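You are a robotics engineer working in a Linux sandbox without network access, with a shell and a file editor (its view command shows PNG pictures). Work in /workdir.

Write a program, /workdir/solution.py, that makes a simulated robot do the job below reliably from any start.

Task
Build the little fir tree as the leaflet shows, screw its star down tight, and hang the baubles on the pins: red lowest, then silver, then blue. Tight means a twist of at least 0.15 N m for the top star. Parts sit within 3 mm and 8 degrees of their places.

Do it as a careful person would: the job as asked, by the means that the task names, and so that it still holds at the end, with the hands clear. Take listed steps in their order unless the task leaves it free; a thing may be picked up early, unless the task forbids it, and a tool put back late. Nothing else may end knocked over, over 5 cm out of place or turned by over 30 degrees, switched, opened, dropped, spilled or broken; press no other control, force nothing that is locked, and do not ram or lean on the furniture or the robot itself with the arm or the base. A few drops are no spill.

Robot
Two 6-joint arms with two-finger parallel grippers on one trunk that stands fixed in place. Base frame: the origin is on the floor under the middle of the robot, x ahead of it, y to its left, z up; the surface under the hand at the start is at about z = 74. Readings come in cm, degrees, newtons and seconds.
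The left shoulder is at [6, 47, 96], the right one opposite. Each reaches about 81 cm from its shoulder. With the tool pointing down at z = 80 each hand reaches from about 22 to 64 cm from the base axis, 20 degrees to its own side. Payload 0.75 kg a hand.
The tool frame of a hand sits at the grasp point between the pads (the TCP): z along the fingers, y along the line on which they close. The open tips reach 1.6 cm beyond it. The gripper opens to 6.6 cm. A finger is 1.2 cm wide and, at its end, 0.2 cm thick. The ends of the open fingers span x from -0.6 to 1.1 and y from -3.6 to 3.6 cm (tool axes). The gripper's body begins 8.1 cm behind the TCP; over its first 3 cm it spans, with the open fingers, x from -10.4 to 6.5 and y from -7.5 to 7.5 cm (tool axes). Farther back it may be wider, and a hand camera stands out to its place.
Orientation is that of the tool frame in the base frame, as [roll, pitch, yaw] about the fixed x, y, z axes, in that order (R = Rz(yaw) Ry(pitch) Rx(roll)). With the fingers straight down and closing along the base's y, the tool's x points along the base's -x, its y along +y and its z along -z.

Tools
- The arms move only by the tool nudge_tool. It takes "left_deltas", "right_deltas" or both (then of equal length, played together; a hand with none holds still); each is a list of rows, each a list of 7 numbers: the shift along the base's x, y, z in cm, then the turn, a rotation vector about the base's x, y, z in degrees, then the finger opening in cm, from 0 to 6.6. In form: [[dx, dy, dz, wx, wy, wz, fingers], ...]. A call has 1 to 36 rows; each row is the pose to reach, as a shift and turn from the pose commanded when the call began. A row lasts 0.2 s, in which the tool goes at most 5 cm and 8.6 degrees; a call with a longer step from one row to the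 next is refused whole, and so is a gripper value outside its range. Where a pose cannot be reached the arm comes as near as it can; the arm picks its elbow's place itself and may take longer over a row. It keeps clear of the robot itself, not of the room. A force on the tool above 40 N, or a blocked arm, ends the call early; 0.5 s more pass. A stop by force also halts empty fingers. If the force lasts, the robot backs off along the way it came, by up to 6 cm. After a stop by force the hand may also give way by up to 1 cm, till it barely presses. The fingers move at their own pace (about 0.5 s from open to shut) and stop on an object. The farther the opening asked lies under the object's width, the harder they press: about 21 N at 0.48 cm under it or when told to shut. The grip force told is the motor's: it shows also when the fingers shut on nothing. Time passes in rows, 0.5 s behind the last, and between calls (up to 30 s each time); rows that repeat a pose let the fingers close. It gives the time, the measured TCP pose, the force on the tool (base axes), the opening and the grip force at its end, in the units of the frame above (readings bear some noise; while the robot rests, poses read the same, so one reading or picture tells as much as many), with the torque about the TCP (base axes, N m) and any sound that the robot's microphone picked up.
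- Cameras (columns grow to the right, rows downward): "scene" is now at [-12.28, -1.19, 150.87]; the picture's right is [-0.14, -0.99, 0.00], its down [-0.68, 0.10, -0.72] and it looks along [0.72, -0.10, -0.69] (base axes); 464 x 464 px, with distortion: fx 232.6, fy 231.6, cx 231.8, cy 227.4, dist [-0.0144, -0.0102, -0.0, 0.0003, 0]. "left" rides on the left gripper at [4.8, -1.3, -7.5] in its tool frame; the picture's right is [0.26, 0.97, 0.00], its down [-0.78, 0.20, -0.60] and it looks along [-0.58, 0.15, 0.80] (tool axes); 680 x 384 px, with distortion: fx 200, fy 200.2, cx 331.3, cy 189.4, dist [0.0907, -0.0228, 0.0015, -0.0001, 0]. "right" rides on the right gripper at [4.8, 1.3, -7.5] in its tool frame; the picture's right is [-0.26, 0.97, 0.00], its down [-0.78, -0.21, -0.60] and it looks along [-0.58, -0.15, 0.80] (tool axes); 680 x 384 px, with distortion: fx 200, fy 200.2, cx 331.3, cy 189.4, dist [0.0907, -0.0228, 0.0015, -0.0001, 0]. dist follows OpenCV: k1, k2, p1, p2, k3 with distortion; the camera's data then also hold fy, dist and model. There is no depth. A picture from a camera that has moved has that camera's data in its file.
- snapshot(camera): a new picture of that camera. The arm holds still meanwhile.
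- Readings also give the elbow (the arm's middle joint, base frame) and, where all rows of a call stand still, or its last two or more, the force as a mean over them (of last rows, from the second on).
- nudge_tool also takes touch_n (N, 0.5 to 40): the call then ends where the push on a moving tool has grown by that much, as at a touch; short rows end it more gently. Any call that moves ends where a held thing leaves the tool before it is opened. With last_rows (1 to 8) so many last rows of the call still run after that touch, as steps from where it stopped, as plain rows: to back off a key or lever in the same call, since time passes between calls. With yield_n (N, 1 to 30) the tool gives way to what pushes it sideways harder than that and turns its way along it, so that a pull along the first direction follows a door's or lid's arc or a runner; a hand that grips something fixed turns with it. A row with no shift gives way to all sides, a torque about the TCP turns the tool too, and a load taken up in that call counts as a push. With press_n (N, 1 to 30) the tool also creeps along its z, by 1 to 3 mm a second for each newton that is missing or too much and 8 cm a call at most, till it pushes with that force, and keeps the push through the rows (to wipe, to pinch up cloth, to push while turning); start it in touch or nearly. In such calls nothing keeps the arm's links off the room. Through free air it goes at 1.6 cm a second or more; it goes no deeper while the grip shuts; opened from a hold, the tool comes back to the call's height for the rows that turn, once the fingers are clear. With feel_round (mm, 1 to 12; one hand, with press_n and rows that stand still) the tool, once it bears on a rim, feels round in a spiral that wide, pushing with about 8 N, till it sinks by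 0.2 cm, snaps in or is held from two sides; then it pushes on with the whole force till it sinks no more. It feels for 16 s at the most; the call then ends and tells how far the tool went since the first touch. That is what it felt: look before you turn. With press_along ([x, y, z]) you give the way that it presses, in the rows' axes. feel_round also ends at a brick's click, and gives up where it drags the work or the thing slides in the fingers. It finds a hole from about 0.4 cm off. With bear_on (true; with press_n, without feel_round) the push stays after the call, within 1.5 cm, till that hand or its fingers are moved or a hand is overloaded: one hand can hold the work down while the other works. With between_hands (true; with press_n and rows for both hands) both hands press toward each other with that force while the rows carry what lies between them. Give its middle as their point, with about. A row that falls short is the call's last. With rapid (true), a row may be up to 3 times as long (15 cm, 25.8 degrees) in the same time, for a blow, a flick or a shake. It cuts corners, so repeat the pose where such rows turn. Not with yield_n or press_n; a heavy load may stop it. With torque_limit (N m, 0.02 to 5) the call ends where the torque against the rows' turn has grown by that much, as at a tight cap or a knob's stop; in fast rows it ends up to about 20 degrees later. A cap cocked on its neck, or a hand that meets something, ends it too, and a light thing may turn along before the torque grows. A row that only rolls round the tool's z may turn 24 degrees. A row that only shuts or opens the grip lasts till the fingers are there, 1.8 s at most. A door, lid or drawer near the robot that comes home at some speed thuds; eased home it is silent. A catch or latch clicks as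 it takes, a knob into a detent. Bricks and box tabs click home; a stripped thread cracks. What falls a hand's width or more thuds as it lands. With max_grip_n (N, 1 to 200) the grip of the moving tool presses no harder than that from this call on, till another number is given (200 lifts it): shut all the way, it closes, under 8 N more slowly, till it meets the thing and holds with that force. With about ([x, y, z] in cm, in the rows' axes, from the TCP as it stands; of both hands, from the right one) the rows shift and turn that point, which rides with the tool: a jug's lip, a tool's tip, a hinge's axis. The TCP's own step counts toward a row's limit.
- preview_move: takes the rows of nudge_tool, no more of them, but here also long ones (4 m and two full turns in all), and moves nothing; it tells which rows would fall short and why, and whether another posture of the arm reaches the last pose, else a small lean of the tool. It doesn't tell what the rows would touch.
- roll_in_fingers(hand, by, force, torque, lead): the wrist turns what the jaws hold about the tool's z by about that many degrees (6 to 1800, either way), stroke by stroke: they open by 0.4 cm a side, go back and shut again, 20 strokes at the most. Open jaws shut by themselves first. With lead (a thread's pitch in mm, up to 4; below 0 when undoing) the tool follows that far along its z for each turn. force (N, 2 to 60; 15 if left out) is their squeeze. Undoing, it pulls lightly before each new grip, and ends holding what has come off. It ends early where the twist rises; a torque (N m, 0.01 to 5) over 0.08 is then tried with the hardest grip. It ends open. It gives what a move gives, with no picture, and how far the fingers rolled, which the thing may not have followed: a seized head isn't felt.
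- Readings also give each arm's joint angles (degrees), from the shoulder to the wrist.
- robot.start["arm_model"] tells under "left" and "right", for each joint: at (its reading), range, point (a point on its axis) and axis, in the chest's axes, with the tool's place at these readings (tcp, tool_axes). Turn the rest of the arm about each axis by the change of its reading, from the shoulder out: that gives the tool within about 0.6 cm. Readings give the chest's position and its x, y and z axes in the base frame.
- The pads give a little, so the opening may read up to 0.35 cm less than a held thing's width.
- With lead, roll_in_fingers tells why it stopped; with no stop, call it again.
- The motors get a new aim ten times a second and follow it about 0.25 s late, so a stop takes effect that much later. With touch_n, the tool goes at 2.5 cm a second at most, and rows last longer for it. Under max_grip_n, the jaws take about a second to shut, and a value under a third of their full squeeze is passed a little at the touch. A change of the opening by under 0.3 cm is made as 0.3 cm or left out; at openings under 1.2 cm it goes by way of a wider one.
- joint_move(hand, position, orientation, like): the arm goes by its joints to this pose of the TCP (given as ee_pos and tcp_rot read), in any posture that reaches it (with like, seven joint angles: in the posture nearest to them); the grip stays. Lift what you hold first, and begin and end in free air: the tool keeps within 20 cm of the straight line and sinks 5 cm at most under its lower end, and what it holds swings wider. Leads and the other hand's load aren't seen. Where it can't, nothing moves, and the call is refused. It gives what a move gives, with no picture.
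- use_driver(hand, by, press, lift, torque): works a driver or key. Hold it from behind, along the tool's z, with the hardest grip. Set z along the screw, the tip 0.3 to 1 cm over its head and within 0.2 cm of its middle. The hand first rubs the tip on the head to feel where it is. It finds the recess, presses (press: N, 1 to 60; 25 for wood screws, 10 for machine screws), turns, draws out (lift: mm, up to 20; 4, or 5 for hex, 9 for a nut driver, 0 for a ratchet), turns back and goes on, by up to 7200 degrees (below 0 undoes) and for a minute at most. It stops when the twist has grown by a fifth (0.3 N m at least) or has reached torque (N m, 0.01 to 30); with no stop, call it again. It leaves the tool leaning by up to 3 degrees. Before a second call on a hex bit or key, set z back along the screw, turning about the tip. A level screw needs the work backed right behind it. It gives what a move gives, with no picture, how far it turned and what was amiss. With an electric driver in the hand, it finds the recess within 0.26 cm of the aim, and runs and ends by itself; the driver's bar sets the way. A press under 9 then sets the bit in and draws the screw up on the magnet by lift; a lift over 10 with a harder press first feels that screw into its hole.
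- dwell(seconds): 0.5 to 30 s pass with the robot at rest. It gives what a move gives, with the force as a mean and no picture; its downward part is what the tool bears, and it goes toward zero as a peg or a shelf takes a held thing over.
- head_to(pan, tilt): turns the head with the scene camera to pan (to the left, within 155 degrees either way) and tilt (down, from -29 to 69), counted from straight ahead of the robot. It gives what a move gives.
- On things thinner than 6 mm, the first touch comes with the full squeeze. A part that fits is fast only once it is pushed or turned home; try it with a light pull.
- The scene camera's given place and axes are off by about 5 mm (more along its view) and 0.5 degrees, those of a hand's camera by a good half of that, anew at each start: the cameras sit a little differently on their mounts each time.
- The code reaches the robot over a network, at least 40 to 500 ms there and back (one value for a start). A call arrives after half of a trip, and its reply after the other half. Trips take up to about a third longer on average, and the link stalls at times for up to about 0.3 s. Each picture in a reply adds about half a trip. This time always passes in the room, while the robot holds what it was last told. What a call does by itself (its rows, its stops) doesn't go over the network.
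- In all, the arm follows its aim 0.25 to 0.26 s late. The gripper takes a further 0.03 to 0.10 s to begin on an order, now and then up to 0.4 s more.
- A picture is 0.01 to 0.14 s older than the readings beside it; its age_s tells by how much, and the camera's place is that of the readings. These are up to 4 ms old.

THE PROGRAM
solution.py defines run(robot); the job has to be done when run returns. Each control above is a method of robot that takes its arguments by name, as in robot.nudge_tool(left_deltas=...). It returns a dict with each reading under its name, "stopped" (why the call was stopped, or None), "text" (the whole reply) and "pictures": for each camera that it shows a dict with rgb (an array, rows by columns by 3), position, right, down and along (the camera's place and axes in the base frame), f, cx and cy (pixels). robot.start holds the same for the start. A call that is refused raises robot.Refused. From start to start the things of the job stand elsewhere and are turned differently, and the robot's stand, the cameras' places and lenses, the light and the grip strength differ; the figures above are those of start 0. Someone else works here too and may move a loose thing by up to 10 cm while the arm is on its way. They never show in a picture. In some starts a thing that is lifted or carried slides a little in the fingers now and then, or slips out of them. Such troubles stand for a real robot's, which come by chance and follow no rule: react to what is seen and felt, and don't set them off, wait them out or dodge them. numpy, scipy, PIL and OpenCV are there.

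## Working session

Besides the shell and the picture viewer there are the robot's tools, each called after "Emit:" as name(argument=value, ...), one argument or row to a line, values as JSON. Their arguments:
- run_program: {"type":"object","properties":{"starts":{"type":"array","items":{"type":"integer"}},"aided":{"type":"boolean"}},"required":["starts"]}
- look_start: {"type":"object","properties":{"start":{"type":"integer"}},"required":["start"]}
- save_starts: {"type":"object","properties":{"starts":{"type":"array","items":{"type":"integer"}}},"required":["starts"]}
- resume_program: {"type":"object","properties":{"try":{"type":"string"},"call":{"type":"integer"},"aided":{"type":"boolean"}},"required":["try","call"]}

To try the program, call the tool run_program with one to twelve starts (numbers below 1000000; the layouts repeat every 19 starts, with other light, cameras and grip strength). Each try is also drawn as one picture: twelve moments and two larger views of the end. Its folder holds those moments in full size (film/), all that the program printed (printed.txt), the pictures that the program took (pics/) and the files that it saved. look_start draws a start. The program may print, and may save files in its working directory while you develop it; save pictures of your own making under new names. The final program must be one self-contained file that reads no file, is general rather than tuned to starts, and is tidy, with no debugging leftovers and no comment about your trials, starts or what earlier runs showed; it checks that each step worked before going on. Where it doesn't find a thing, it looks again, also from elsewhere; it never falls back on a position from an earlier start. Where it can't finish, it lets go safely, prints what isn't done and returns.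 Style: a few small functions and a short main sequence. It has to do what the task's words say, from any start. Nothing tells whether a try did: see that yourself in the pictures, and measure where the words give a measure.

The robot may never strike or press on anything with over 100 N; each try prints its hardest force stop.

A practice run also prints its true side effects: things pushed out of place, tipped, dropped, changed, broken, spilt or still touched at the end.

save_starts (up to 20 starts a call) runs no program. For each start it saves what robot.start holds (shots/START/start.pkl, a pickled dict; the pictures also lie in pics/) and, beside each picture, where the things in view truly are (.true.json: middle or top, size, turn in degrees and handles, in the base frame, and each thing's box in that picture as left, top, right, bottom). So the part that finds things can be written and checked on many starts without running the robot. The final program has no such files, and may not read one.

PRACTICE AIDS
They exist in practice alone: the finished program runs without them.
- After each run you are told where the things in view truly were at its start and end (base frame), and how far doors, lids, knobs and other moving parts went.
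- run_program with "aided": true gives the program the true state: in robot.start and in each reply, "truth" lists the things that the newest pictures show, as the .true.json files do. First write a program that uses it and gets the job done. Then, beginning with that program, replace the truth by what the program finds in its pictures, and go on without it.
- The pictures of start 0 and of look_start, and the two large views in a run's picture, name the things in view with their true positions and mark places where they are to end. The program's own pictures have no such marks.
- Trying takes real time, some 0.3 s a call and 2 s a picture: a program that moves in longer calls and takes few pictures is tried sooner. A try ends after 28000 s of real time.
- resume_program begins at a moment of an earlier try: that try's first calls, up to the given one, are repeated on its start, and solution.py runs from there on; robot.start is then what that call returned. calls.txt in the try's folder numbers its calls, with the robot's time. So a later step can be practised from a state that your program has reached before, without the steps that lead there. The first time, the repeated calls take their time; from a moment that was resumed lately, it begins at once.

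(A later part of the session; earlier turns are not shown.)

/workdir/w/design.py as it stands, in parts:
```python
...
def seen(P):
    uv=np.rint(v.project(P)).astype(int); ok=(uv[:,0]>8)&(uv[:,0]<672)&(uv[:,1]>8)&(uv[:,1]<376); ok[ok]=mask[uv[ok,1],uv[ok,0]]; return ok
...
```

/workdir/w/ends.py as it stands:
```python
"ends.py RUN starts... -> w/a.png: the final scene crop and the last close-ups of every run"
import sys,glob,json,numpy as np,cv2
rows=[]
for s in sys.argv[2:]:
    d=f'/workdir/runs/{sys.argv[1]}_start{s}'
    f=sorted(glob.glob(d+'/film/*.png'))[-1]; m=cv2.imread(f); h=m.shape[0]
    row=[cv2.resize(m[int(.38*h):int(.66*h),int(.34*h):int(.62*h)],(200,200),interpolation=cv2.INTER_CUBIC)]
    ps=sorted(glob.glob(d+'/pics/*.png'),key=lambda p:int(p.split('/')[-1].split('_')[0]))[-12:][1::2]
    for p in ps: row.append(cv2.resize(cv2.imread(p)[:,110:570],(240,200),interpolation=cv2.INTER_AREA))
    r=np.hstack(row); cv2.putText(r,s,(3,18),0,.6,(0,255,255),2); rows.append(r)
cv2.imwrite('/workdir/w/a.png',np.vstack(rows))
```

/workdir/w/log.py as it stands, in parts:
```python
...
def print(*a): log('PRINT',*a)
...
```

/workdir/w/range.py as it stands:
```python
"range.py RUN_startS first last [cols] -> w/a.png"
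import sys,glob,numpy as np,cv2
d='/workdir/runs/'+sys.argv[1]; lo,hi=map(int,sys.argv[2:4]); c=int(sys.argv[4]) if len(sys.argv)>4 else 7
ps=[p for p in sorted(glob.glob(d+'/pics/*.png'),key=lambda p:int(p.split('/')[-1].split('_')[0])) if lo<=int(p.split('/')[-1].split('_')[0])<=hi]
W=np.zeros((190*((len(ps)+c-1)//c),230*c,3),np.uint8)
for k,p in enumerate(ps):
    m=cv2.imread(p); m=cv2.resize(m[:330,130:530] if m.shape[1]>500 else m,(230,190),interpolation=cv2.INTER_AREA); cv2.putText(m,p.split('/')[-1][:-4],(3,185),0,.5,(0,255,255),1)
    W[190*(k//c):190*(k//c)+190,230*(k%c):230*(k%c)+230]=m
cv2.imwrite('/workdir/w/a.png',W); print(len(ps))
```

View /workdir/w/b.png

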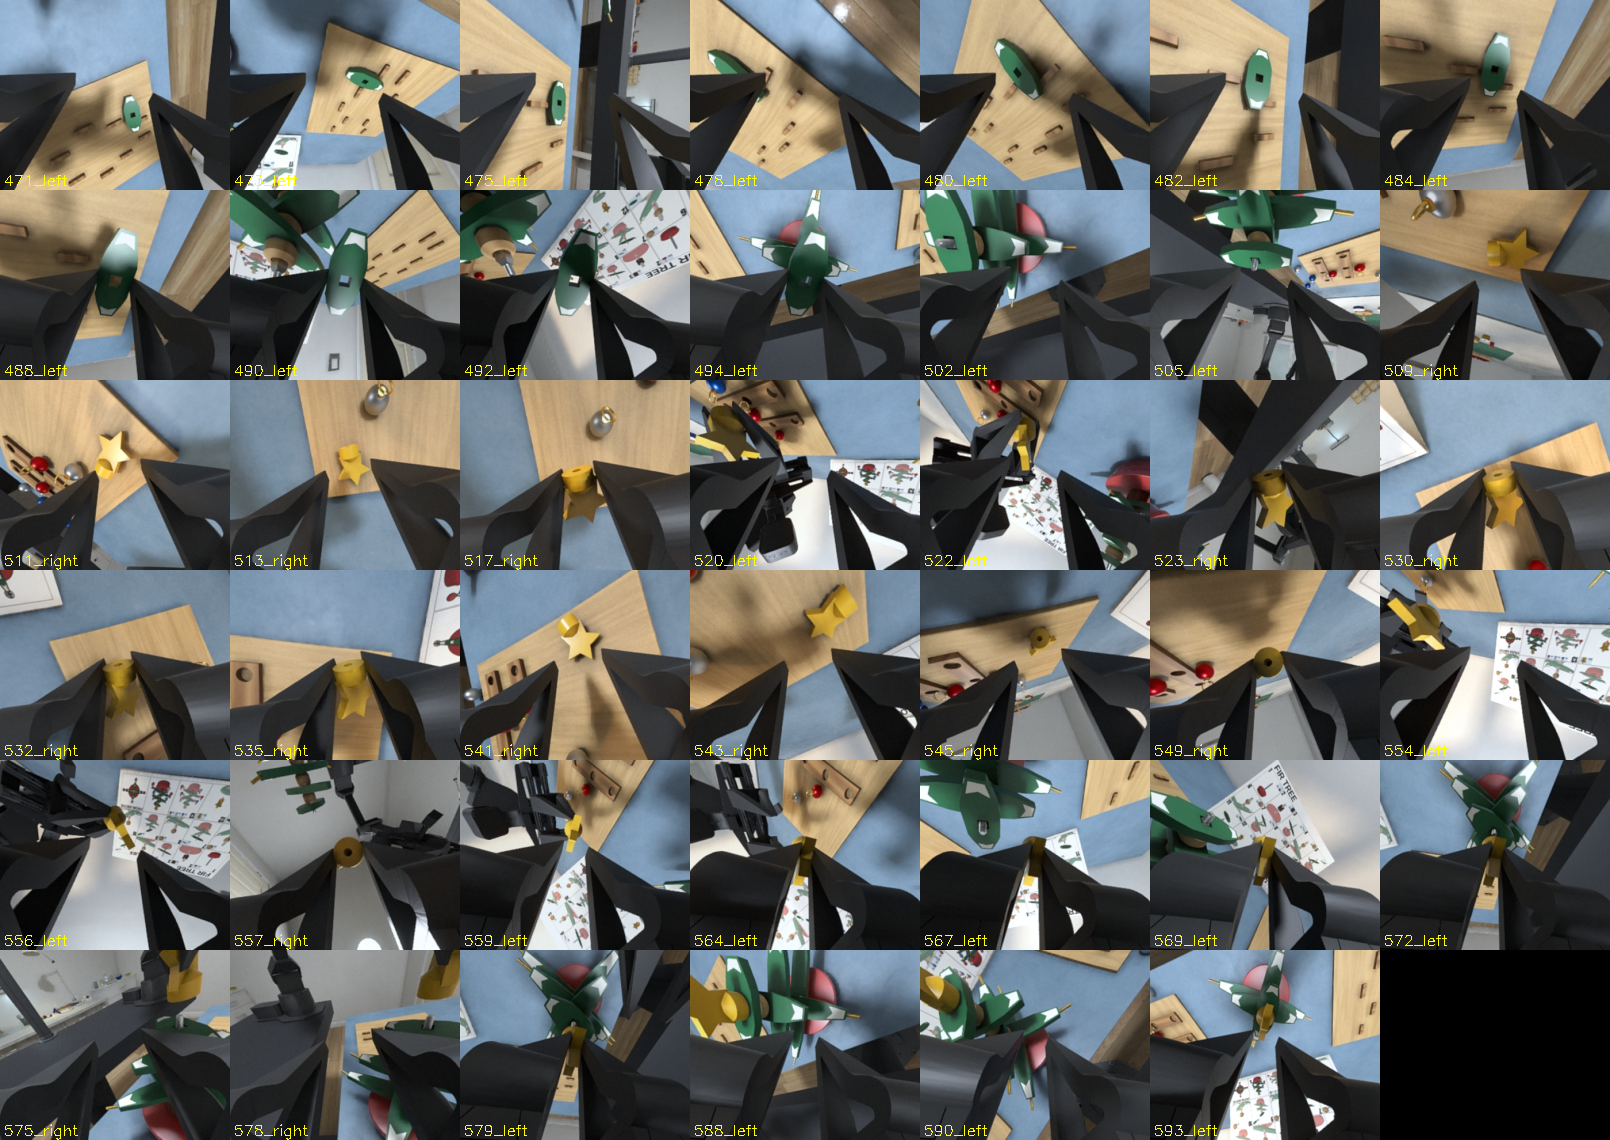

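View /workdir/w/a.png

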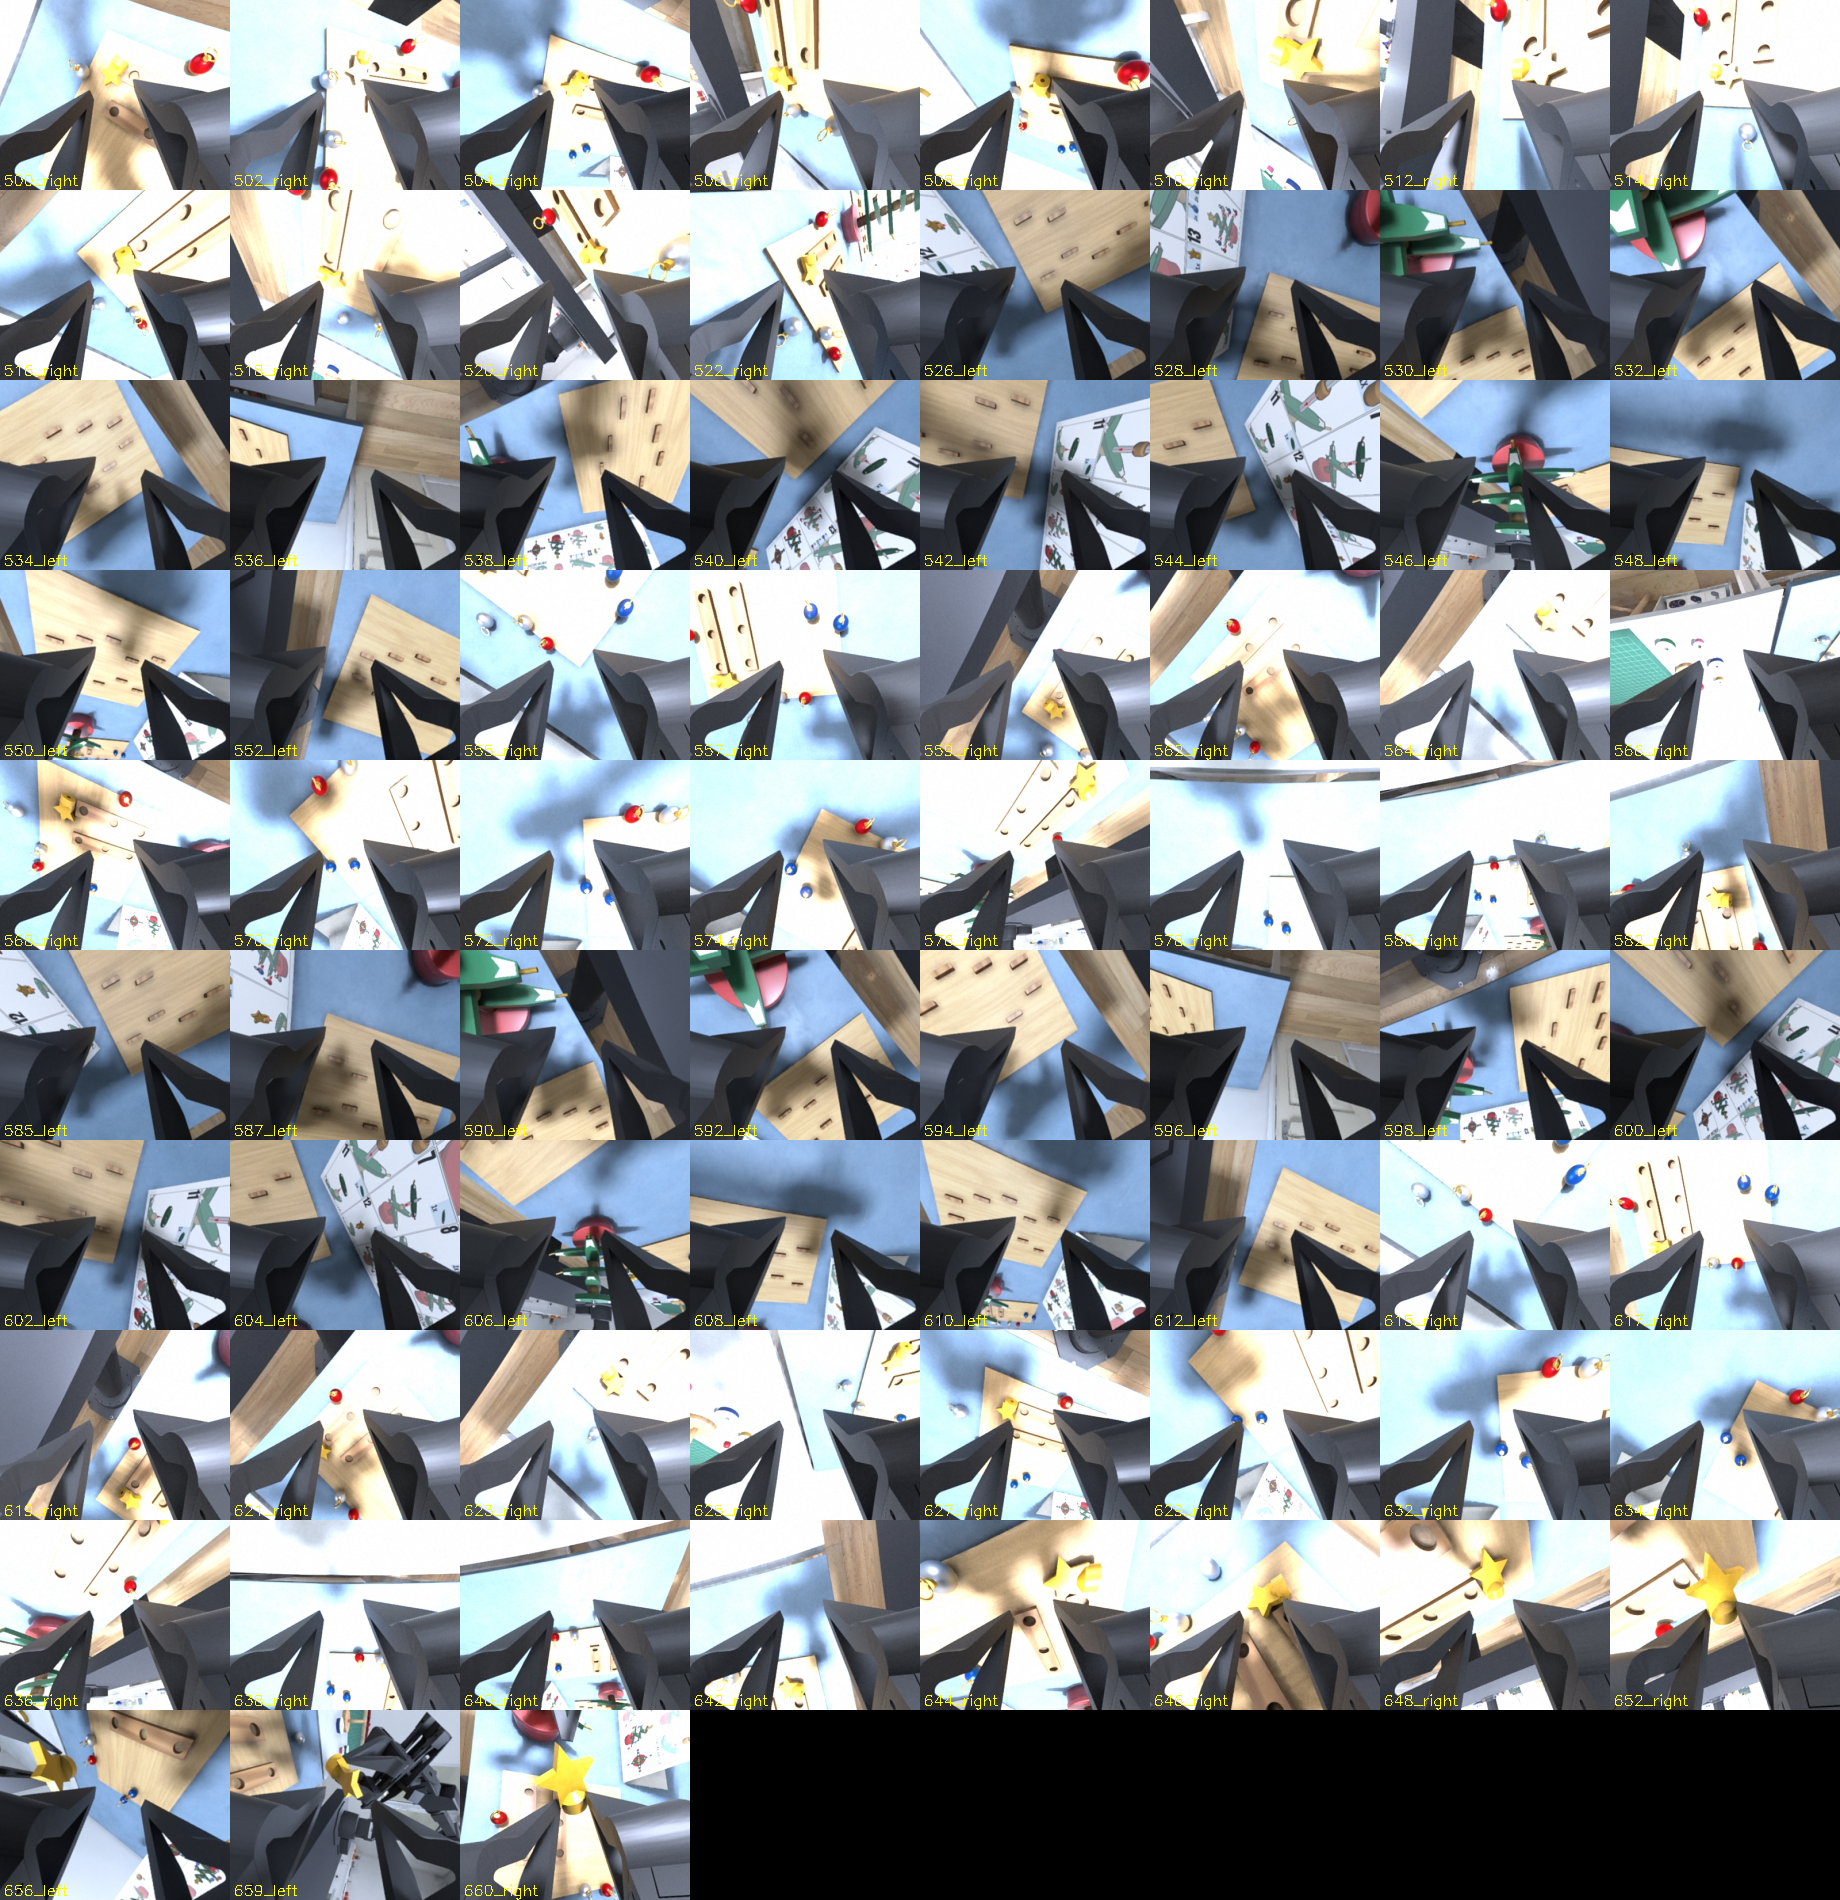

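```bash
cd /workdir; export OMP_NUM_THREADS=1 OPENBLAS_NUM_THREADS=1; python - <<'E'
import glob,cv2,numpy as np,re
out=[];seen=set()
for d in sorted(glob.glob('runs/0[23]*_start*')):
    s=int(d.split('start')[1])
    if s in seen: continue
    r={}
    for side in('left','right'):
        ps=[p for p in sorted(glob.glob(d+f'/pics/0[0-6]?_{side}.png'))][1:15:2]
        if ps: r[side]=np.mean([(cv2.imread(p)[:170].min(2)>245).mean() for p in ps])
    if len(r)==2: seen.add(s); out.append((round(max(r.values()),2),s,round(r['left'],2),round(r['right'],2)))
print(len(out),sorted(out,reverse=True)[:14])
E
python w/range.py 036_start102 930 1050 8
```

```text
66 [(np.float64(0.35), 98, np.float64(0.0), np.float64(0.35)), (np.float64(0.06), 55, np.float64(0.06), np.float64(0.0)), (np.float64(0.05), 93, np.float64(0.05), np.float64(0.0)), (np.float64(0.04), 99, np.float64(0.04), np.float64(0.0)), (np.float64(0.03), 85, np.float64(0.03), np.float64(0.0)), (np.float64(0.03), 52, np.float64(0.03), np.float64(0.0)), (np.float64(0.03), 45, np.float64(0.03), np.float64(0.0)), (np.float64(0.02), 68, np.float64(0.0), np.float64(0.02)), (np.float64(0.02), 51, np.float64(0.02), np.float64(0.0)), (np.float64(0.02), 47, np.float64(0.02), np.float64(0.0)), (np.float64(0.02), 44, np.float64(0.02), np.float64(0.0)), (np.float64(0.01), 100, np.float64(0.0), np.float64(0.01)), (np.float64(0.01), 94, np.float64(0.01), np.float64(0.0)), (np.float64(0.01), 91, np.float64(0.01), np.float64(0.0))]
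41
```

View /workdir/w/a.png

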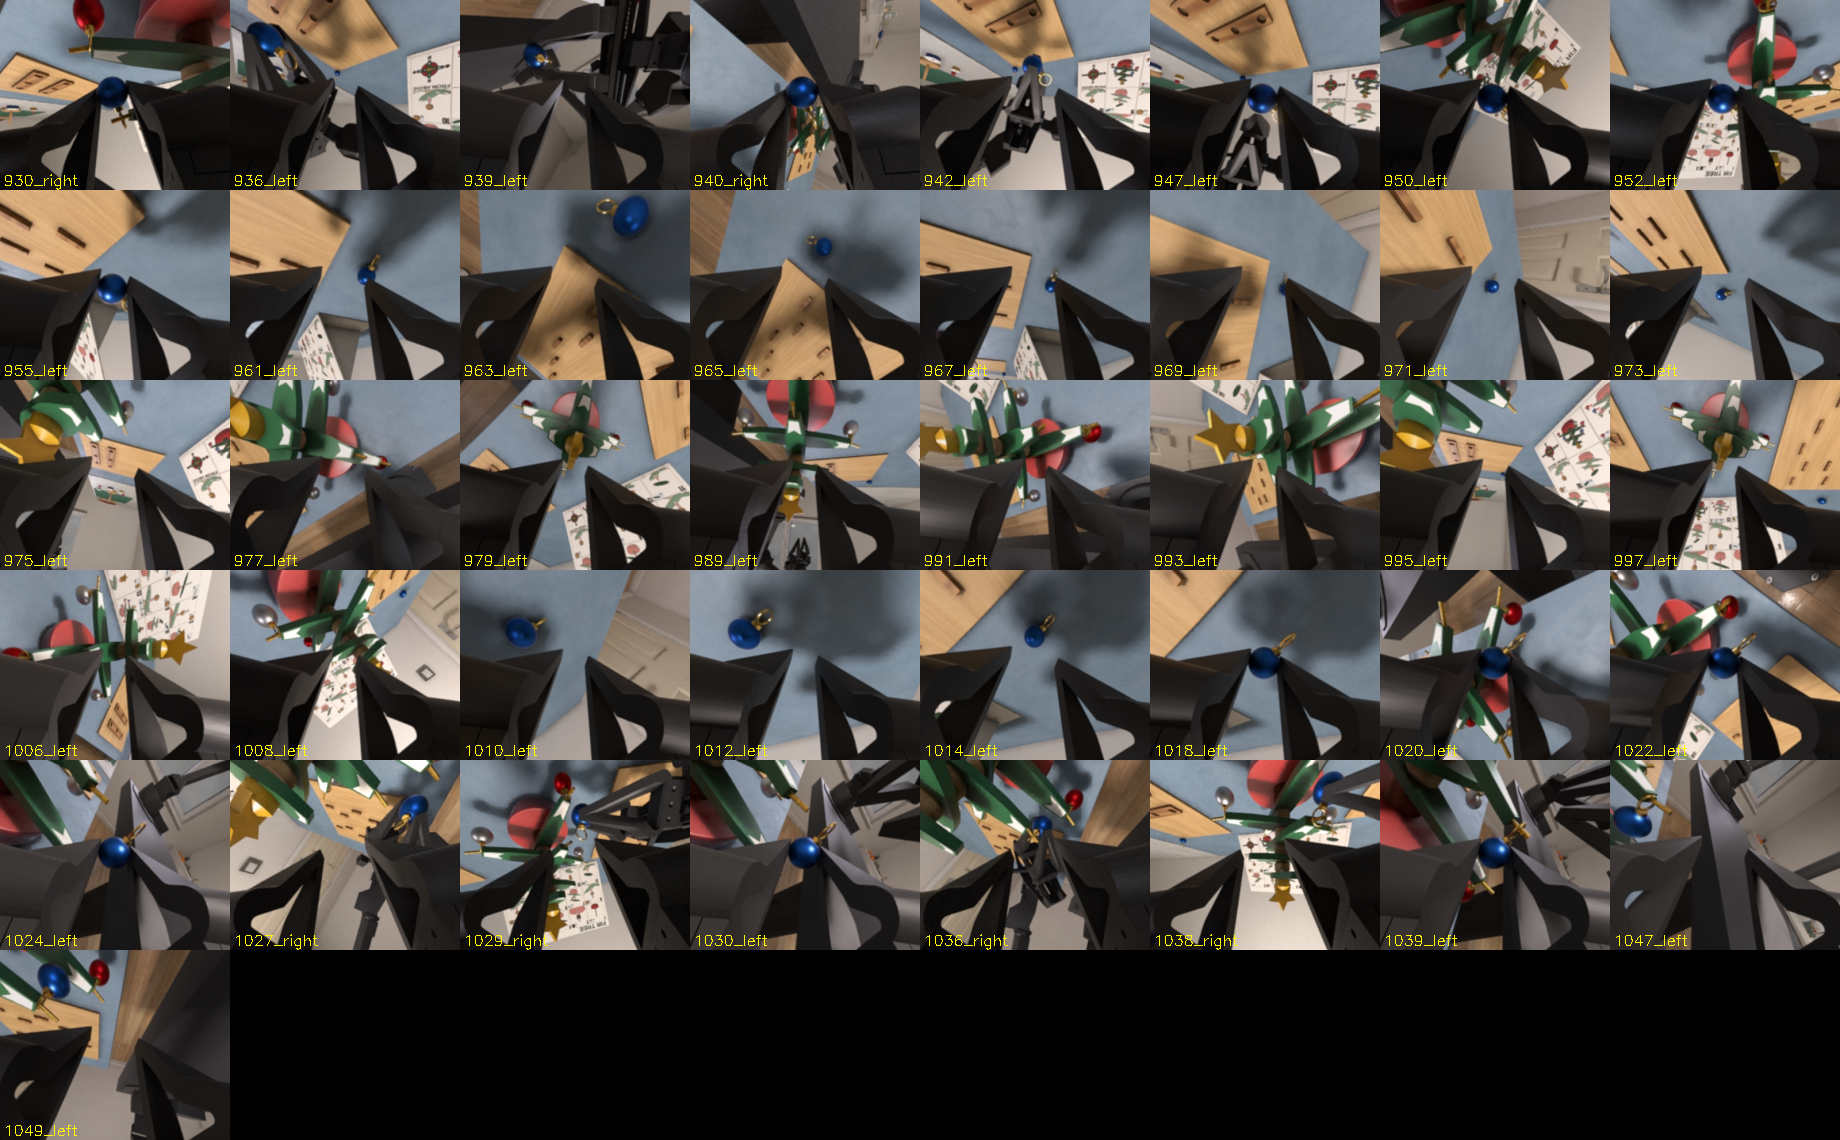

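Emit:
run_program(
  starts=[104,105,106,107,108,109,110,111],
)

```text
start 104: the program ran to its end; ended at 2161 s after 936 calls; force stops 0; side effects: none; picture: runs/037_start104/film.png
truly, at the start (base frame, cm): tree stand middle [46.5, 0.8, 83.9], turned -23.0 degrees; trunk sleeve middle [44.0, -12.1, 76.1], turned 84.0 degrees; longest bough middle [47.2, 33.9, 76.2], turned -94.0 degrees; spacer bead middle [45.2, -32.6, 75.7], turned -1.0 degrees; long bough middle [59.4, 30.3, 76.2], turned -99.0 degrees; spacer bead middle [49.9, -30.0, 75.7], turned 113.0 degrees; medium bough middle [41.7, 34.3, 76.2], turned -94.0 degrees; spacer bead middle [61.0, -35.6, 75.7], turned -120.0 degrees; short bough middle [52.7, 33.5, 76.1], turned -94.0 degrees; spacer bead middle [53.1, -12.7, 75.7], turned -80.0 degrees; shortest bough middle [36.3, 34.7, 76.1], turned -94.0 degrees; red ring bauble middle [56.4, -24.3, 77.1], turned -107.0 degrees; red ring bauble middle [35.0, -21.9, 77.1], turned 41.0 degrees; silver ring bauble middle [61.6, -19.5, 77.1], turned 16.0 degrees; silver ring bauble middle [29.5, -35.4, 74.7], turned -25.0 degrees; blue ring bauble middle [70.6, -35.7, 74.9], turned 16.0 degrees
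truly, at the end (base frame, cm): tree stand middle [35.1, 5.9, 83.9], turned 130.0 degrees; trunk sleeve middle [35.1, 5.9, 79.3], turned 129.0 degrees; longest bough middle [35.1, 5.9, 81.2], turned -50.0 degrees; spacer bead middle [35.1, 5.9, 88.1], turned -36.0 degrees; long bough middle [35.1, 5.9, 84.0], turned 40.0 degrees; spacer bead middle [35.1, 5.9, 85.3], turned -5.0 degrees; medium bough middle [35.2, 5.9, 86.8], turned 129.0 degrees; spacer bead middle [35.1, 5.9, 90.9], turned -163.0 degrees; short bough middle [35.2, 5.9, 89.5], turned 38.0 degrees; spacer bead middle [35.2, 5.9, 82.5], turned 120.0 degrees; shortest bough middle [35.1, 5.9, 92.3], turned -54.0 degrees; red ring bauble middle [42.0, -2.2, 79.2], turned -50.0 degrees; red ring bauble middle [28.3, 14.0, 79.2], turned 130.0 degrees; silver ring bauble middle [28.2, 0.1, 82.0], turned 40.0 degrees; silver ring bauble middle [42.1, 11.6, 82.0], turned -140.0 degrees; blue ring bauble middle [30.5, 11.6, 84.8], turned 129.0 degrees
no room to place the sleeve
the right hand missed the bead
The tree is built and decorated.

start 105: the program ran to its end; ended at 2270 s after 971 calls; force stops 0; side effects: none; picture: runs/037_start105/film.png
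truly, at the start (base frame, cm): tree stand middle [43.8, 7.6, 83.9], turned 175.0 degrees; trunk sleeve middle [56.9, -39.9, 75.8], turned -158.0 degrees; longest bough middle [44.5, 39.5, 76.2], turned -89.0 degrees; spacer bead middle [25.1, -14.9, 74.9], turned 94.0 degrees; long bough middle [60.4, 42.6, 75.2], turned 105.0 degrees; spacer bead middle [40.4, -37.9, 75.7], turned 64.0 degrees; medium bough middle [39.0, 39.4, 76.2], turned -89.0 degrees; spacer bead middle [50.3, -27.4, 75.7], turned -73.0 degrees; short bough middle [50.0, 39.7, 76.1], turned -89.0 degrees; spacer bead middle [44.4, -11.8, 75.2], turned 150.0 degrees; shortest bough middle [33.5, 39.3, 76.1], turned -89.0 degrees; red ring bauble middle [54.3, -22.3, 77.1], turned 172.0 degrees; red ring bauble middle [45.3, -26.8, 77.1], turned -10.0 degrees; silver ring bauble middle [30.6, -25.1, 77.1], turned 140.0 degrees; silver ring bauble middle [58.8, -28.0, 77.1], turned -44.0 degrees; blue ring bauble middle [49.9, -36.0, 77.1], turned 127.0 degrees
truly, at the end (base frame, cm): tree stand middle [36.2, 4.5, 83.9], turned -1.0 degrees; trunk sleeve middle [36.2, 4.6, 79.3], turned -89.0 degrees; longest bough middle [36.2, 4.5, 81.2], turned 179.0 degrees; spacer bead middle [36.2, 4.5, 85.3], turned -172.0 degrees; long bough middle [36.2, 4.6, 84.0], turned 88.0 degrees; medium bough middle [36.2, 4.6, 86.8], turned 178.0 degrees; short bough middle [36.2, 4.6, 89.5], turned -94.0 degrees; shortest bough middle [36.2, 4.5, 92.3], turned -6.0 degrees; red ring bauble middle [25.6, 4.8, 79.2], turned 179.0 degrees; silver ring bauble middle [35.9, -4.4, 82.0], turned 88.0 degrees; silver ring bauble middle [36.5, 13.5, 82.0], turned -92.0 degrees; blue ring bauble middle [28.8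, 4.9, 84.8], turned 178.0 degrees; top star middle [36.2, 4.5, 95.3], turned 76.0 degrees; parts board middle [44.5, 39.5, 74.8], turned -89.0 degrees; parts board middle [44.5, -26.0, 74.8], turned -90.0 degrees
the right arm stopped in row 1 (right hand): the held thing left the tool; the commanded pose is now the measured one
the blue bauble is not where it was
The tree is built and decorated.

start 106: the program ran to its end; ended at 2474 s after 1069 calls; force stops 0; side effects: none; picture: runs/037_start106/film.png
truly, at the start (base frame, cm): tree stand middle [42.7, -2.2, 83.9], turned -101.0 degrees; trunk sleeve middle [31.4, -40.3, 76.1], turned 77.0 degrees; longest bough middle [44.1, 25.2, 76.2], turned -83.0 degrees; spacer bead middle [42.7, -19.7, 75.7], turned -54.0 degrees; long bough middle [58.1, 35.2, 75.4], turned -119.0 degrees; spacer bead middle [63.3, -34.2, 74.9], turned 123.0 degrees; medium bough middle [38.0, 29.9, 76.2], turned -85.0 degrees; spacer bead middle [41.9, -43.7, 75.7], turned 128.0 degrees; short bough middle [48.9, 30.8, 76.1], turned -85.0 degrees; spacer bead middle [50.3, -39.5, 75.7], turned -144.0 degrees; shortest bough middle [32.5, 29.4, 76.1], turned -85.0 degrees; red ring bauble middle [30.8, -21.6, 77.1], turned -11.0 degrees; red ring bauble middle [45.5, -33.2, 77.1], turned -10.0 degrees; silver ring bauble middle [27.0, -28.5, 75.0], turned 42.0 degrees; silver ring bauble middle [36.1, -13.5, 74.9], turned -83.0 degrees; blue ring bauble middle [52.4, -22.1, 77.1], turned 19.0 degrees
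truly, at the end (base frame, cm): tree stand middle [37.6, 8.1, 83.9], turned 138.0 degrees; trunk sleeve middle [37.7, 8.1, 79.3], turned -44.0 degrees; longest bough middle [37.7, 8.1, 81.2], turned -132.0 degrees; spacer bead middle [37.7, 8.1, 82.5], turned -7.0 degrees; long bough middle [37.7, 8.1, 84.0], turned 137.0 degrees; medium bough middle [37.7, 8.1, 86.8], turned -133.0 degrees; short bough middle [37.7, 8.1, 89.5], turned 135.0 degrees; spacer bead middle [37.7, 8.1, 85.3], turned -113.0 degrees; shortest bough middle [37.7, 8.1, 92.3], turned -137.0 degrees; red ring bauble middle [30.5, 0.3, 79.2], turned 48.0 degrees; silver ring bauble middle [31.1, 14.2, 82.0], turned -43.0 degrees; silver ring bauble middle [44.2, 1.9, 82.0], turned 137.0 degrees; blue ring bauble middle [42.7, 13.5, 84.8], turned -133.0 degrees; blue ring bauble middle [32.6, 2.7, 84.8], turned 47.0 degrees; top star middle [37.6, 8.1, 95.3], turned 126.0 degrees; parts board middle [44.4, -31.1, 74.8], turned -90.0 degrees
the ring of the red bauble missed the pin
the ring of the red bauble is not round the pin
the ring of the red bauble missed the pin
the ring of the red bauble missed the pin
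the ring of the blue bauble missed the pin
The tree is built and decorated.

start 107: the program ran to its end; ended at 2071 s after 913 calls; force stops 0; side effects: none; picture: runs/037_start107/film.png
truly, at the start (base frame, cm): tree stand middle [45.4, 9.9, 83.9], turned 163.0 degrees; trunk sleeve middle [43.9, -32.6, 76.1], turned -97.0 degrees; longest bough middle [43.2, 34.2, 76.2], turned -83.0 degrees; spacer bead middle [41.9, -38.6, 75.7], turned 82.0 degrees; long bough middle [54.2, 35.5, 76.2], turned -83.0 degrees; spacer bead middle [57.6, -36.6, 75.7], turned -160.0 degrees; medium bough middle [37.8, 33.6, 76.2], turned -83.0 degrees; spacer bead middle [45.9, -20.8, 75.7], turned 114.0 degrees; short bough middle [48.7, 34.9, 76.1], turned -83.0 degrees; spacer bead middle [54.2, -19.4, 75.7], turned -27.0 degrees; shortest bough middle [32.3, 33.0, 76.1], turned -83.0 degrees; red ring bauble middle [26.5, -25.6, 75.0], turned 51.0 degrees; red ring bauble middle [30.0, -15.5, 77.1], turned -45.0 degrees; silver ring bauble middle [51.6, -36.0, 77.1], turned -44.0 degrees; silver ring bauble middle [58.9, -17.9, 77.1], turned 129.0 degrees; blue ring bauble middle [58.6, -28.5, 77.1], turned 102.0 degrees
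truly, at the end (base frame, cm): tree stand middle [36.1, 6.4, 83.9], turned 6.0 degrees; trunk sleeve middle [36.1, 6.4, 79.3], turned -164.0 degrees; longest bough middle [36.1, 6.4, 81.2], turned 6.0 degrees; long bough middle [36.1, 6.4, 84.0], turned 96.0 degrees; medium bough middle [36.1, 6.4, 86.8], turned -175.0 degrees; spacer bead middle [36.1, 6.4, 82.5], turned -75.0 degrees; short bough middle [36.1, 6.4, 89.5], turned 93.0 degrees; spacer bead middle [36.1, 6.4, 85.3], turned -74.0 degrees; shortest bough middle [36.1, 6.4, 92.3], turned -178.0 degrees; red ring bauble middle [25.5, 5.4, 79.2], turned -175.0 degrees; silver ring bauble middle [35.2, 15.4, 82.0], turned -85.0 degrees; silver ring bauble middle [37.0, -2.6, 82.0], turned -84.0 degrees; blue ring bauble middle [28.7, 5.8, 84.8], turned -175.0 degrees; top star middle [36.1, 6.4, 95.3], turned 77.0 degrees; parts board middle [43.2, 34.2, 74.8], turned -83.0 degrees; parts board middle [44.5, -26.0, 74.8], turned -90.0 degrees
the silver bauble is not where it was
The tree is built and decorated.

start 108: the program ran to its end; ended at 2430 s after 990 calls; force stops 0; side effects: none; picture: runs/037_start108/film.png
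truly, at the start (base frame, cm): tree stand middle [39.4, 13.5, 83.9], turned -29.0 degrees; trunk sleeve middle [55.9, -31.8, 76.1], turned -98.0 degrees; longest bough middle [42.6, 38.7, 76.2], turned -89.0 degrees; spacer bead middle [49.2, -8.2, 75.7], turned 166.0 degrees; long bough middle [53.6, 38.9, 76.2], turned -89.0 degrees; spacer bead middle [54.7, -8.0, 75.7], turned 57.0 degrees; medium bough middle [37.1, 38.6, 76.2], turned -89.0 degrees; spacer bead middle [45.0, -28.3, 75.7], turned 90.0 degrees; short bough middle [48.1, 38.8, 76.1], turned -89.0 degrees; spacer bead middle [44.8, -32.9, 75.7], turned 118.0 degrees; shortest bough middle [31.6, 38.5, 76.1], turned -89.0 degrees; red ring bauble middle [29.7, -12.6, 77.1], turned 151.0 degrees; red ring bauble middle [47.9, -13.7, 77.1], turned -75.0 degrees; silver ring bauble middle [39.0, -32.3, 77.1], turned -135.0 degrees; silver ring bauble middle [38.8, -11.1, 76.2], turned 87.0 degrees; blue ring bauble middle [63.6, -18.0, 74.9], turned -175.0 degrees
truly, at the end (base frame, cm): tree stand middle [34.2, 7.0, 83.9], turned 97.0 degrees; trunk sleeve middle [34.3, 7.1, 79.3], turned 70.0 degrees; longest bough middle [34.2, 7.0, 81.2], turned 97.0 degrees; spacer bead middle [34.2, 7.0, 82.5], turned -82.0 degrees; long bough middle [34.2, 7.1, 84.0], turned -172.0 degrees; spacer bead middle [34.2, 7.0, 85.3], turned -157.0 degrees; medium bough middle [34.2, 7.1, 86.8], turned 97.0 degrees; spacer bead middle [34.2, 7.0, 88.1], turned -92.0 degrees; short bough middle [34.2, 7.0, 89.5], turned 5.0 degrees; shortest bough middle [34.2, 7.0, 92.3], turned 94.0 degrees; red ring bauble middle [32.9, 17.5, 79.2], turned 97.0 degrees; red ring bauble middle [35.5, -3.5, 79.2], turned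 -83.0 degrees; silver ring bauble middle [43.1, 8.3, 82.0], turned -172.0 degrees; silver ring bauble middle [25.3, 5.8, 82.0], turned -172.0 degrees; blue ring bauble middle [33.3, 14.4, 84.9], turned -83.0 degrees; blue ring bauble middle [35.1, -0.3, 84.9], turned 97.0 degrees
the stand is not where it was set
The tree is built and decorated.

start 109: the program ran to its end; ended at 2512 s after 990 calls; force stops 0; side effects: none; picture: runs/037_start109/film.png
truly, at the start (base frame, cm): tree stand middle [44.8, 5.2, 83.9], turned 58.0 degrees; trunk sleeve middle [58.8, -15.2, 76.1], turned 8.0 degrees; longest bough middle [41.5, 40.9, 76.2], turned -93.0 degrees; spacer bead middle [38.4, -17.8, 75.7], turned -53.0 degrees; long bough middle [57.1, 42.4, 75.5], turned -121.0 degrees; spacer bead middle [46.3, -19.8, 75.7], turned -170.0 degrees; medium bough middle [36.0, 41.1, 76.2], turned -93.0 degrees; spacer bead middle [58.8, -32.3, 75.7], turned -9.0 degrees; short bough middle [47.0, 40.6, 76.1], turned -93.0 degrees; spacer bead middle [30.6, -11.7, 75.7], turned 83.0 degrees; shortest bough middle [30.5, 41.4, 76.1], turned -93.0 degrees; red ring bauble middle [55.7, -25.5, 77.1], turned 83.0 degrees; red ring bauble middle [58.4, -9.5, 77.1], turned -37.0 degrees; silver ring bauble middle [47.4, -26.9, 75.8], turned -33.0 degrees; silver ring bauble middle [53.3, -32.8, 77.1], turned 98.0 degrees; blue ring bauble middle [39.0, -9.8, 77.1], turned -162.0 degrees
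truly, at the end (base frame, cm): tree stand middle [36.1, 5.0, 83.9], turned -89.0 degrees; trunk sleeve middle [36.1, 5.0, 79.3], turned -39.0 degrees; longest bough middle [36.1, 5.0, 81.2], turned -179.0 degrees; long bough middle [36.1, 5.0, 84.0], turned -89.0 degrees; medium bough middle [36.1, 5.0, 86.8], turned -179.0 degrees; short bough middle [36.1, 5.0, 89.5], turned -91.0 degrees; shortest bough middle [36.1, 5.0, 92.3], turned -3.0 degrees; red ring bauble middle [46.7, 5.2, 79.2], turned 1.0 degrees; red ring bauble middle [25.5, 4.9, 79.2], turned -179.0 degrees; silver ring bauble middle [36.3, -4.0, 82.0], turned -89.0 degrees; silver ring bauble middle [36.0, 14.0, 82.0], turned 91.0 degrees; blue ring bauble middle [28.7, 4.9, 84.9], turned -179.0 degrees; top star middle [36.1, 5.0, 95.3], turned 87.0 degrees; parts board middle [41.5, 40.9, 74.8], turned -93.0 degrees; parts board middle [44.8, -21.0, 74.8], turned -91.0 degrees
the bead does not go onto the post
the star is not where it was
The tree is built and decorated.

start 110: the program ran to its end; ended at 2299 s after 980 calls; force stops 0; side effects: none; picture: runs/037_start110/film.png
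truly, at the start (base frame, cm): tree stand middle [52.7, 4.3, 83.9], turned -55.0 degrees; trunk sleeve middle [49.6, -26.7, 76.1], turned 49.0 degrees; longest bough middle [42.9, 29.2, 76.2], turned -89.0 degrees; spacer bead middle [30.2, -27.7, 75.7], turned 114.0 degrees; long bough middle [58.7, 37.6, 75.1], turned 96.0 degrees; spacer bead middle [44.3, -28.2, 75.7], turned -168.0 degrees; medium bough middle [37.4, 29.1, 76.2], turned -89.0 degrees; spacer bead middle [40.7, -41.4, 75.7], turned 131.0 degrees; short bough middle [48.4, 29.3, 76.1], turned -89.0 degrees; spacer bead middle [43.8, -34.1, 75.7], turned 132.0 degrees; shortest bough middle [31.9, 29.0, 76.1], turned -89.0 degrees; red ring bauble middle [58.4, -30.1, 77.1], turned 45.0 degrees; red ring bauble middle [51.6, -38.5, 77.1], turned -96.0 degrees; silver ring bauble middle [35.6, -38.6, 77.1], turned -144.0 degrees; silver ring bauble middle [50.8, -18.3, 77.1], turned 48.0 degrees; blue ring bauble middle [43.1, -13.1, 74.9], turned 66.0 degrees
truly, at the end (base frame, cm): tree stand middle [35.2, 5.6, 83.9], turned 103.0 degrees; trunk sleeve middle [35.2, 5.6, 79.3], turned -158.0 degrees; longest bough middle [35.2, 5.6, 81.2], turned -78.0 degrees; spacer bead middle [35.2, 5.6, 82.5], turned 26.0 degrees; long bough middle [35.2, 5.6, 84.0], turned -167.0 degrees; spacer bead middle [35.2, 5.6, 85.3], turned 172.0 degrees; medium bough middle [35.2, 5.6, 86.8], turned 101.0 degrees; short bough middle [35.2, 5.6, 89.5], turned 9.0 degrees; shortest bough middle [35.2, 5.6, 92.3], turned 97.0 degrees; red ring bauble middle [32.9, 15.9, 79.2], turned -78.0 degrees; red ring bauble middle [37.5, -4.8, 79.2], turned -78.0 degrees; silver ring bauble middle [44.0, 7.5, 82.0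], turned 13.0 degrees; silver ring bauble middle [26.4, 3.6, 82.0], turned 13.0 degrees; blue ring bauble middle [36.7, -1.7, 84.8], turned -79.0 degrees; blue ring bauble middle [33.8, 12.8, 84.8], turned -79.0 degrees; top star middle [35.2, 5.6, 95.3], turned 177.0 degrees
there was no room to pick the long bough up
The tree is built and decorated.

start 111: the program ran to its end; ended at 2213 s after 954 calls; force stops 0; side effects: none; picture: runs/037_start111/film.png
truly, at the start (base frame, cm): tree stand middle [39.6, 0.1, 83.9], turned 124.0 degrees; trunk sleeve middle [53.2, -19.9, 76.1], turned -136.0 degrees; longest bough middle [42.2, 23.6, 76.2], turned -92.0 degrees; spacer bead middle [53.6, -47.9, 74.9], turned -33.0 degrees; long bough middle [53.2, 23.3, 76.2], turned -92.0 degrees; spacer bead middle [44.0, -34.4, 75.7], turned -104.0 degrees; medium bough middle [36.7, 23.7, 76.2], turned -92.0 degrees; spacer bead middle [62.3, -22.1, 75.3], turned 0.0 degrees; short bough middle [47.7, 23.4, 76.1], turned -92.0 degrees; shortest bough middle [31.2, 23.9, 76.1], turned -92.0 degrees; red ring bauble middle [24.4, -22.2, 74.7], turned 11.0 degrees; red ring bauble middle [39.1, -19.2, 77.1], turned -62.0 degrees; silver ring bauble middle [29.9, -39.3, 77.1], turned 148.0 degrees; silver ring bauble middle [41.3, -42.9, 77.1], turned -74.0 degrees; blue ring bauble middle [50.2, -32.7, 77.1], turned 170.0 degrees; blue ring bauble middle [64.5, -33.6, 75.0], turned 131.0 degrees
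truly, at the end (base frame, cm): tree stand middle [36.9, 4.1, 83.9], turned -127.0 degrees; trunk sleeve middle [36.9, 4.1, 79.3], turned 91.0 degrees; longest bough middle [37.0, 4.1, 81.2], turned -126.0 degrees; spacer bead middle [36.9, 4.1, 90.9], turned -36.0 degrees; long bough middle [36.9, 4.1, 84.0], turned -37.0 degrees; spacer bead middle [36.9, 4.1, 85.3], turned -174.0 degrees; medium bough middle [36.9, 4.1, 86.8], turned 52.0 degrees; spacer bead middle [36.9, 4.1, 82.5], turned 63.0 degrees; short bough middle [36.9, 4.1, 89.5], turned -39.0 degrees; spacer bead middle [37.0, 4.1, 88.1], turned 45.0 degrees; shortest bough middle [36.9, 4.1, 92.3], turned 49.0 degrees; red ring bauble middle [30.7, -4.4, 79.2], turned -126.0 degrees; red ring bauble middle [43.2, 12.7, 79.2], turned 54.0 degrees; silver ring bauble middle [29.7, 9.5, 82.0], turned 143.0 degrees; blue ring bauble middle [32.4, -1.8, 84.8], turned -128.0 degrees; blue ring bauble middle [41.5, 9.9, 84.8], turned -128.0 degrees
no room to place the bead
no room to take the star over
a red bauble hangs askew
The tree is built and decorated.
```

```bash
cd /workdir; cmp solution.py runs/037_start111/solution.py && cmp solution.py runs/036_start96/solution.py && echo same file; python - <<'E'
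import cv2,glob
print(cv2.imread(sorted(glob.glob('runs/037_start104/film/*.png'))[-1]).shape)
E
sed -i 's|m\[int(.38\*h):int(.66\*h),int(.34\*h):int(.62\*h)\]|m[int(.38*h):int(.68*h),m.shape[1]//2-int(.17*h):m.shape[1]//2+int(.13*h)]|' w/ends.py; python w/ends.py 037 104 105 106 107 108 109 110 111; grep -n joint_move runs/037_start*/calls.txt | grep -v ":[12]:"
```

```text
same file
(400, 640, 3)
runs/037_start105/calls.txt:719:719 1607.6 s joint_move
runs/037_start105/calls.txt:747:747 1664.7 s joint_move
```

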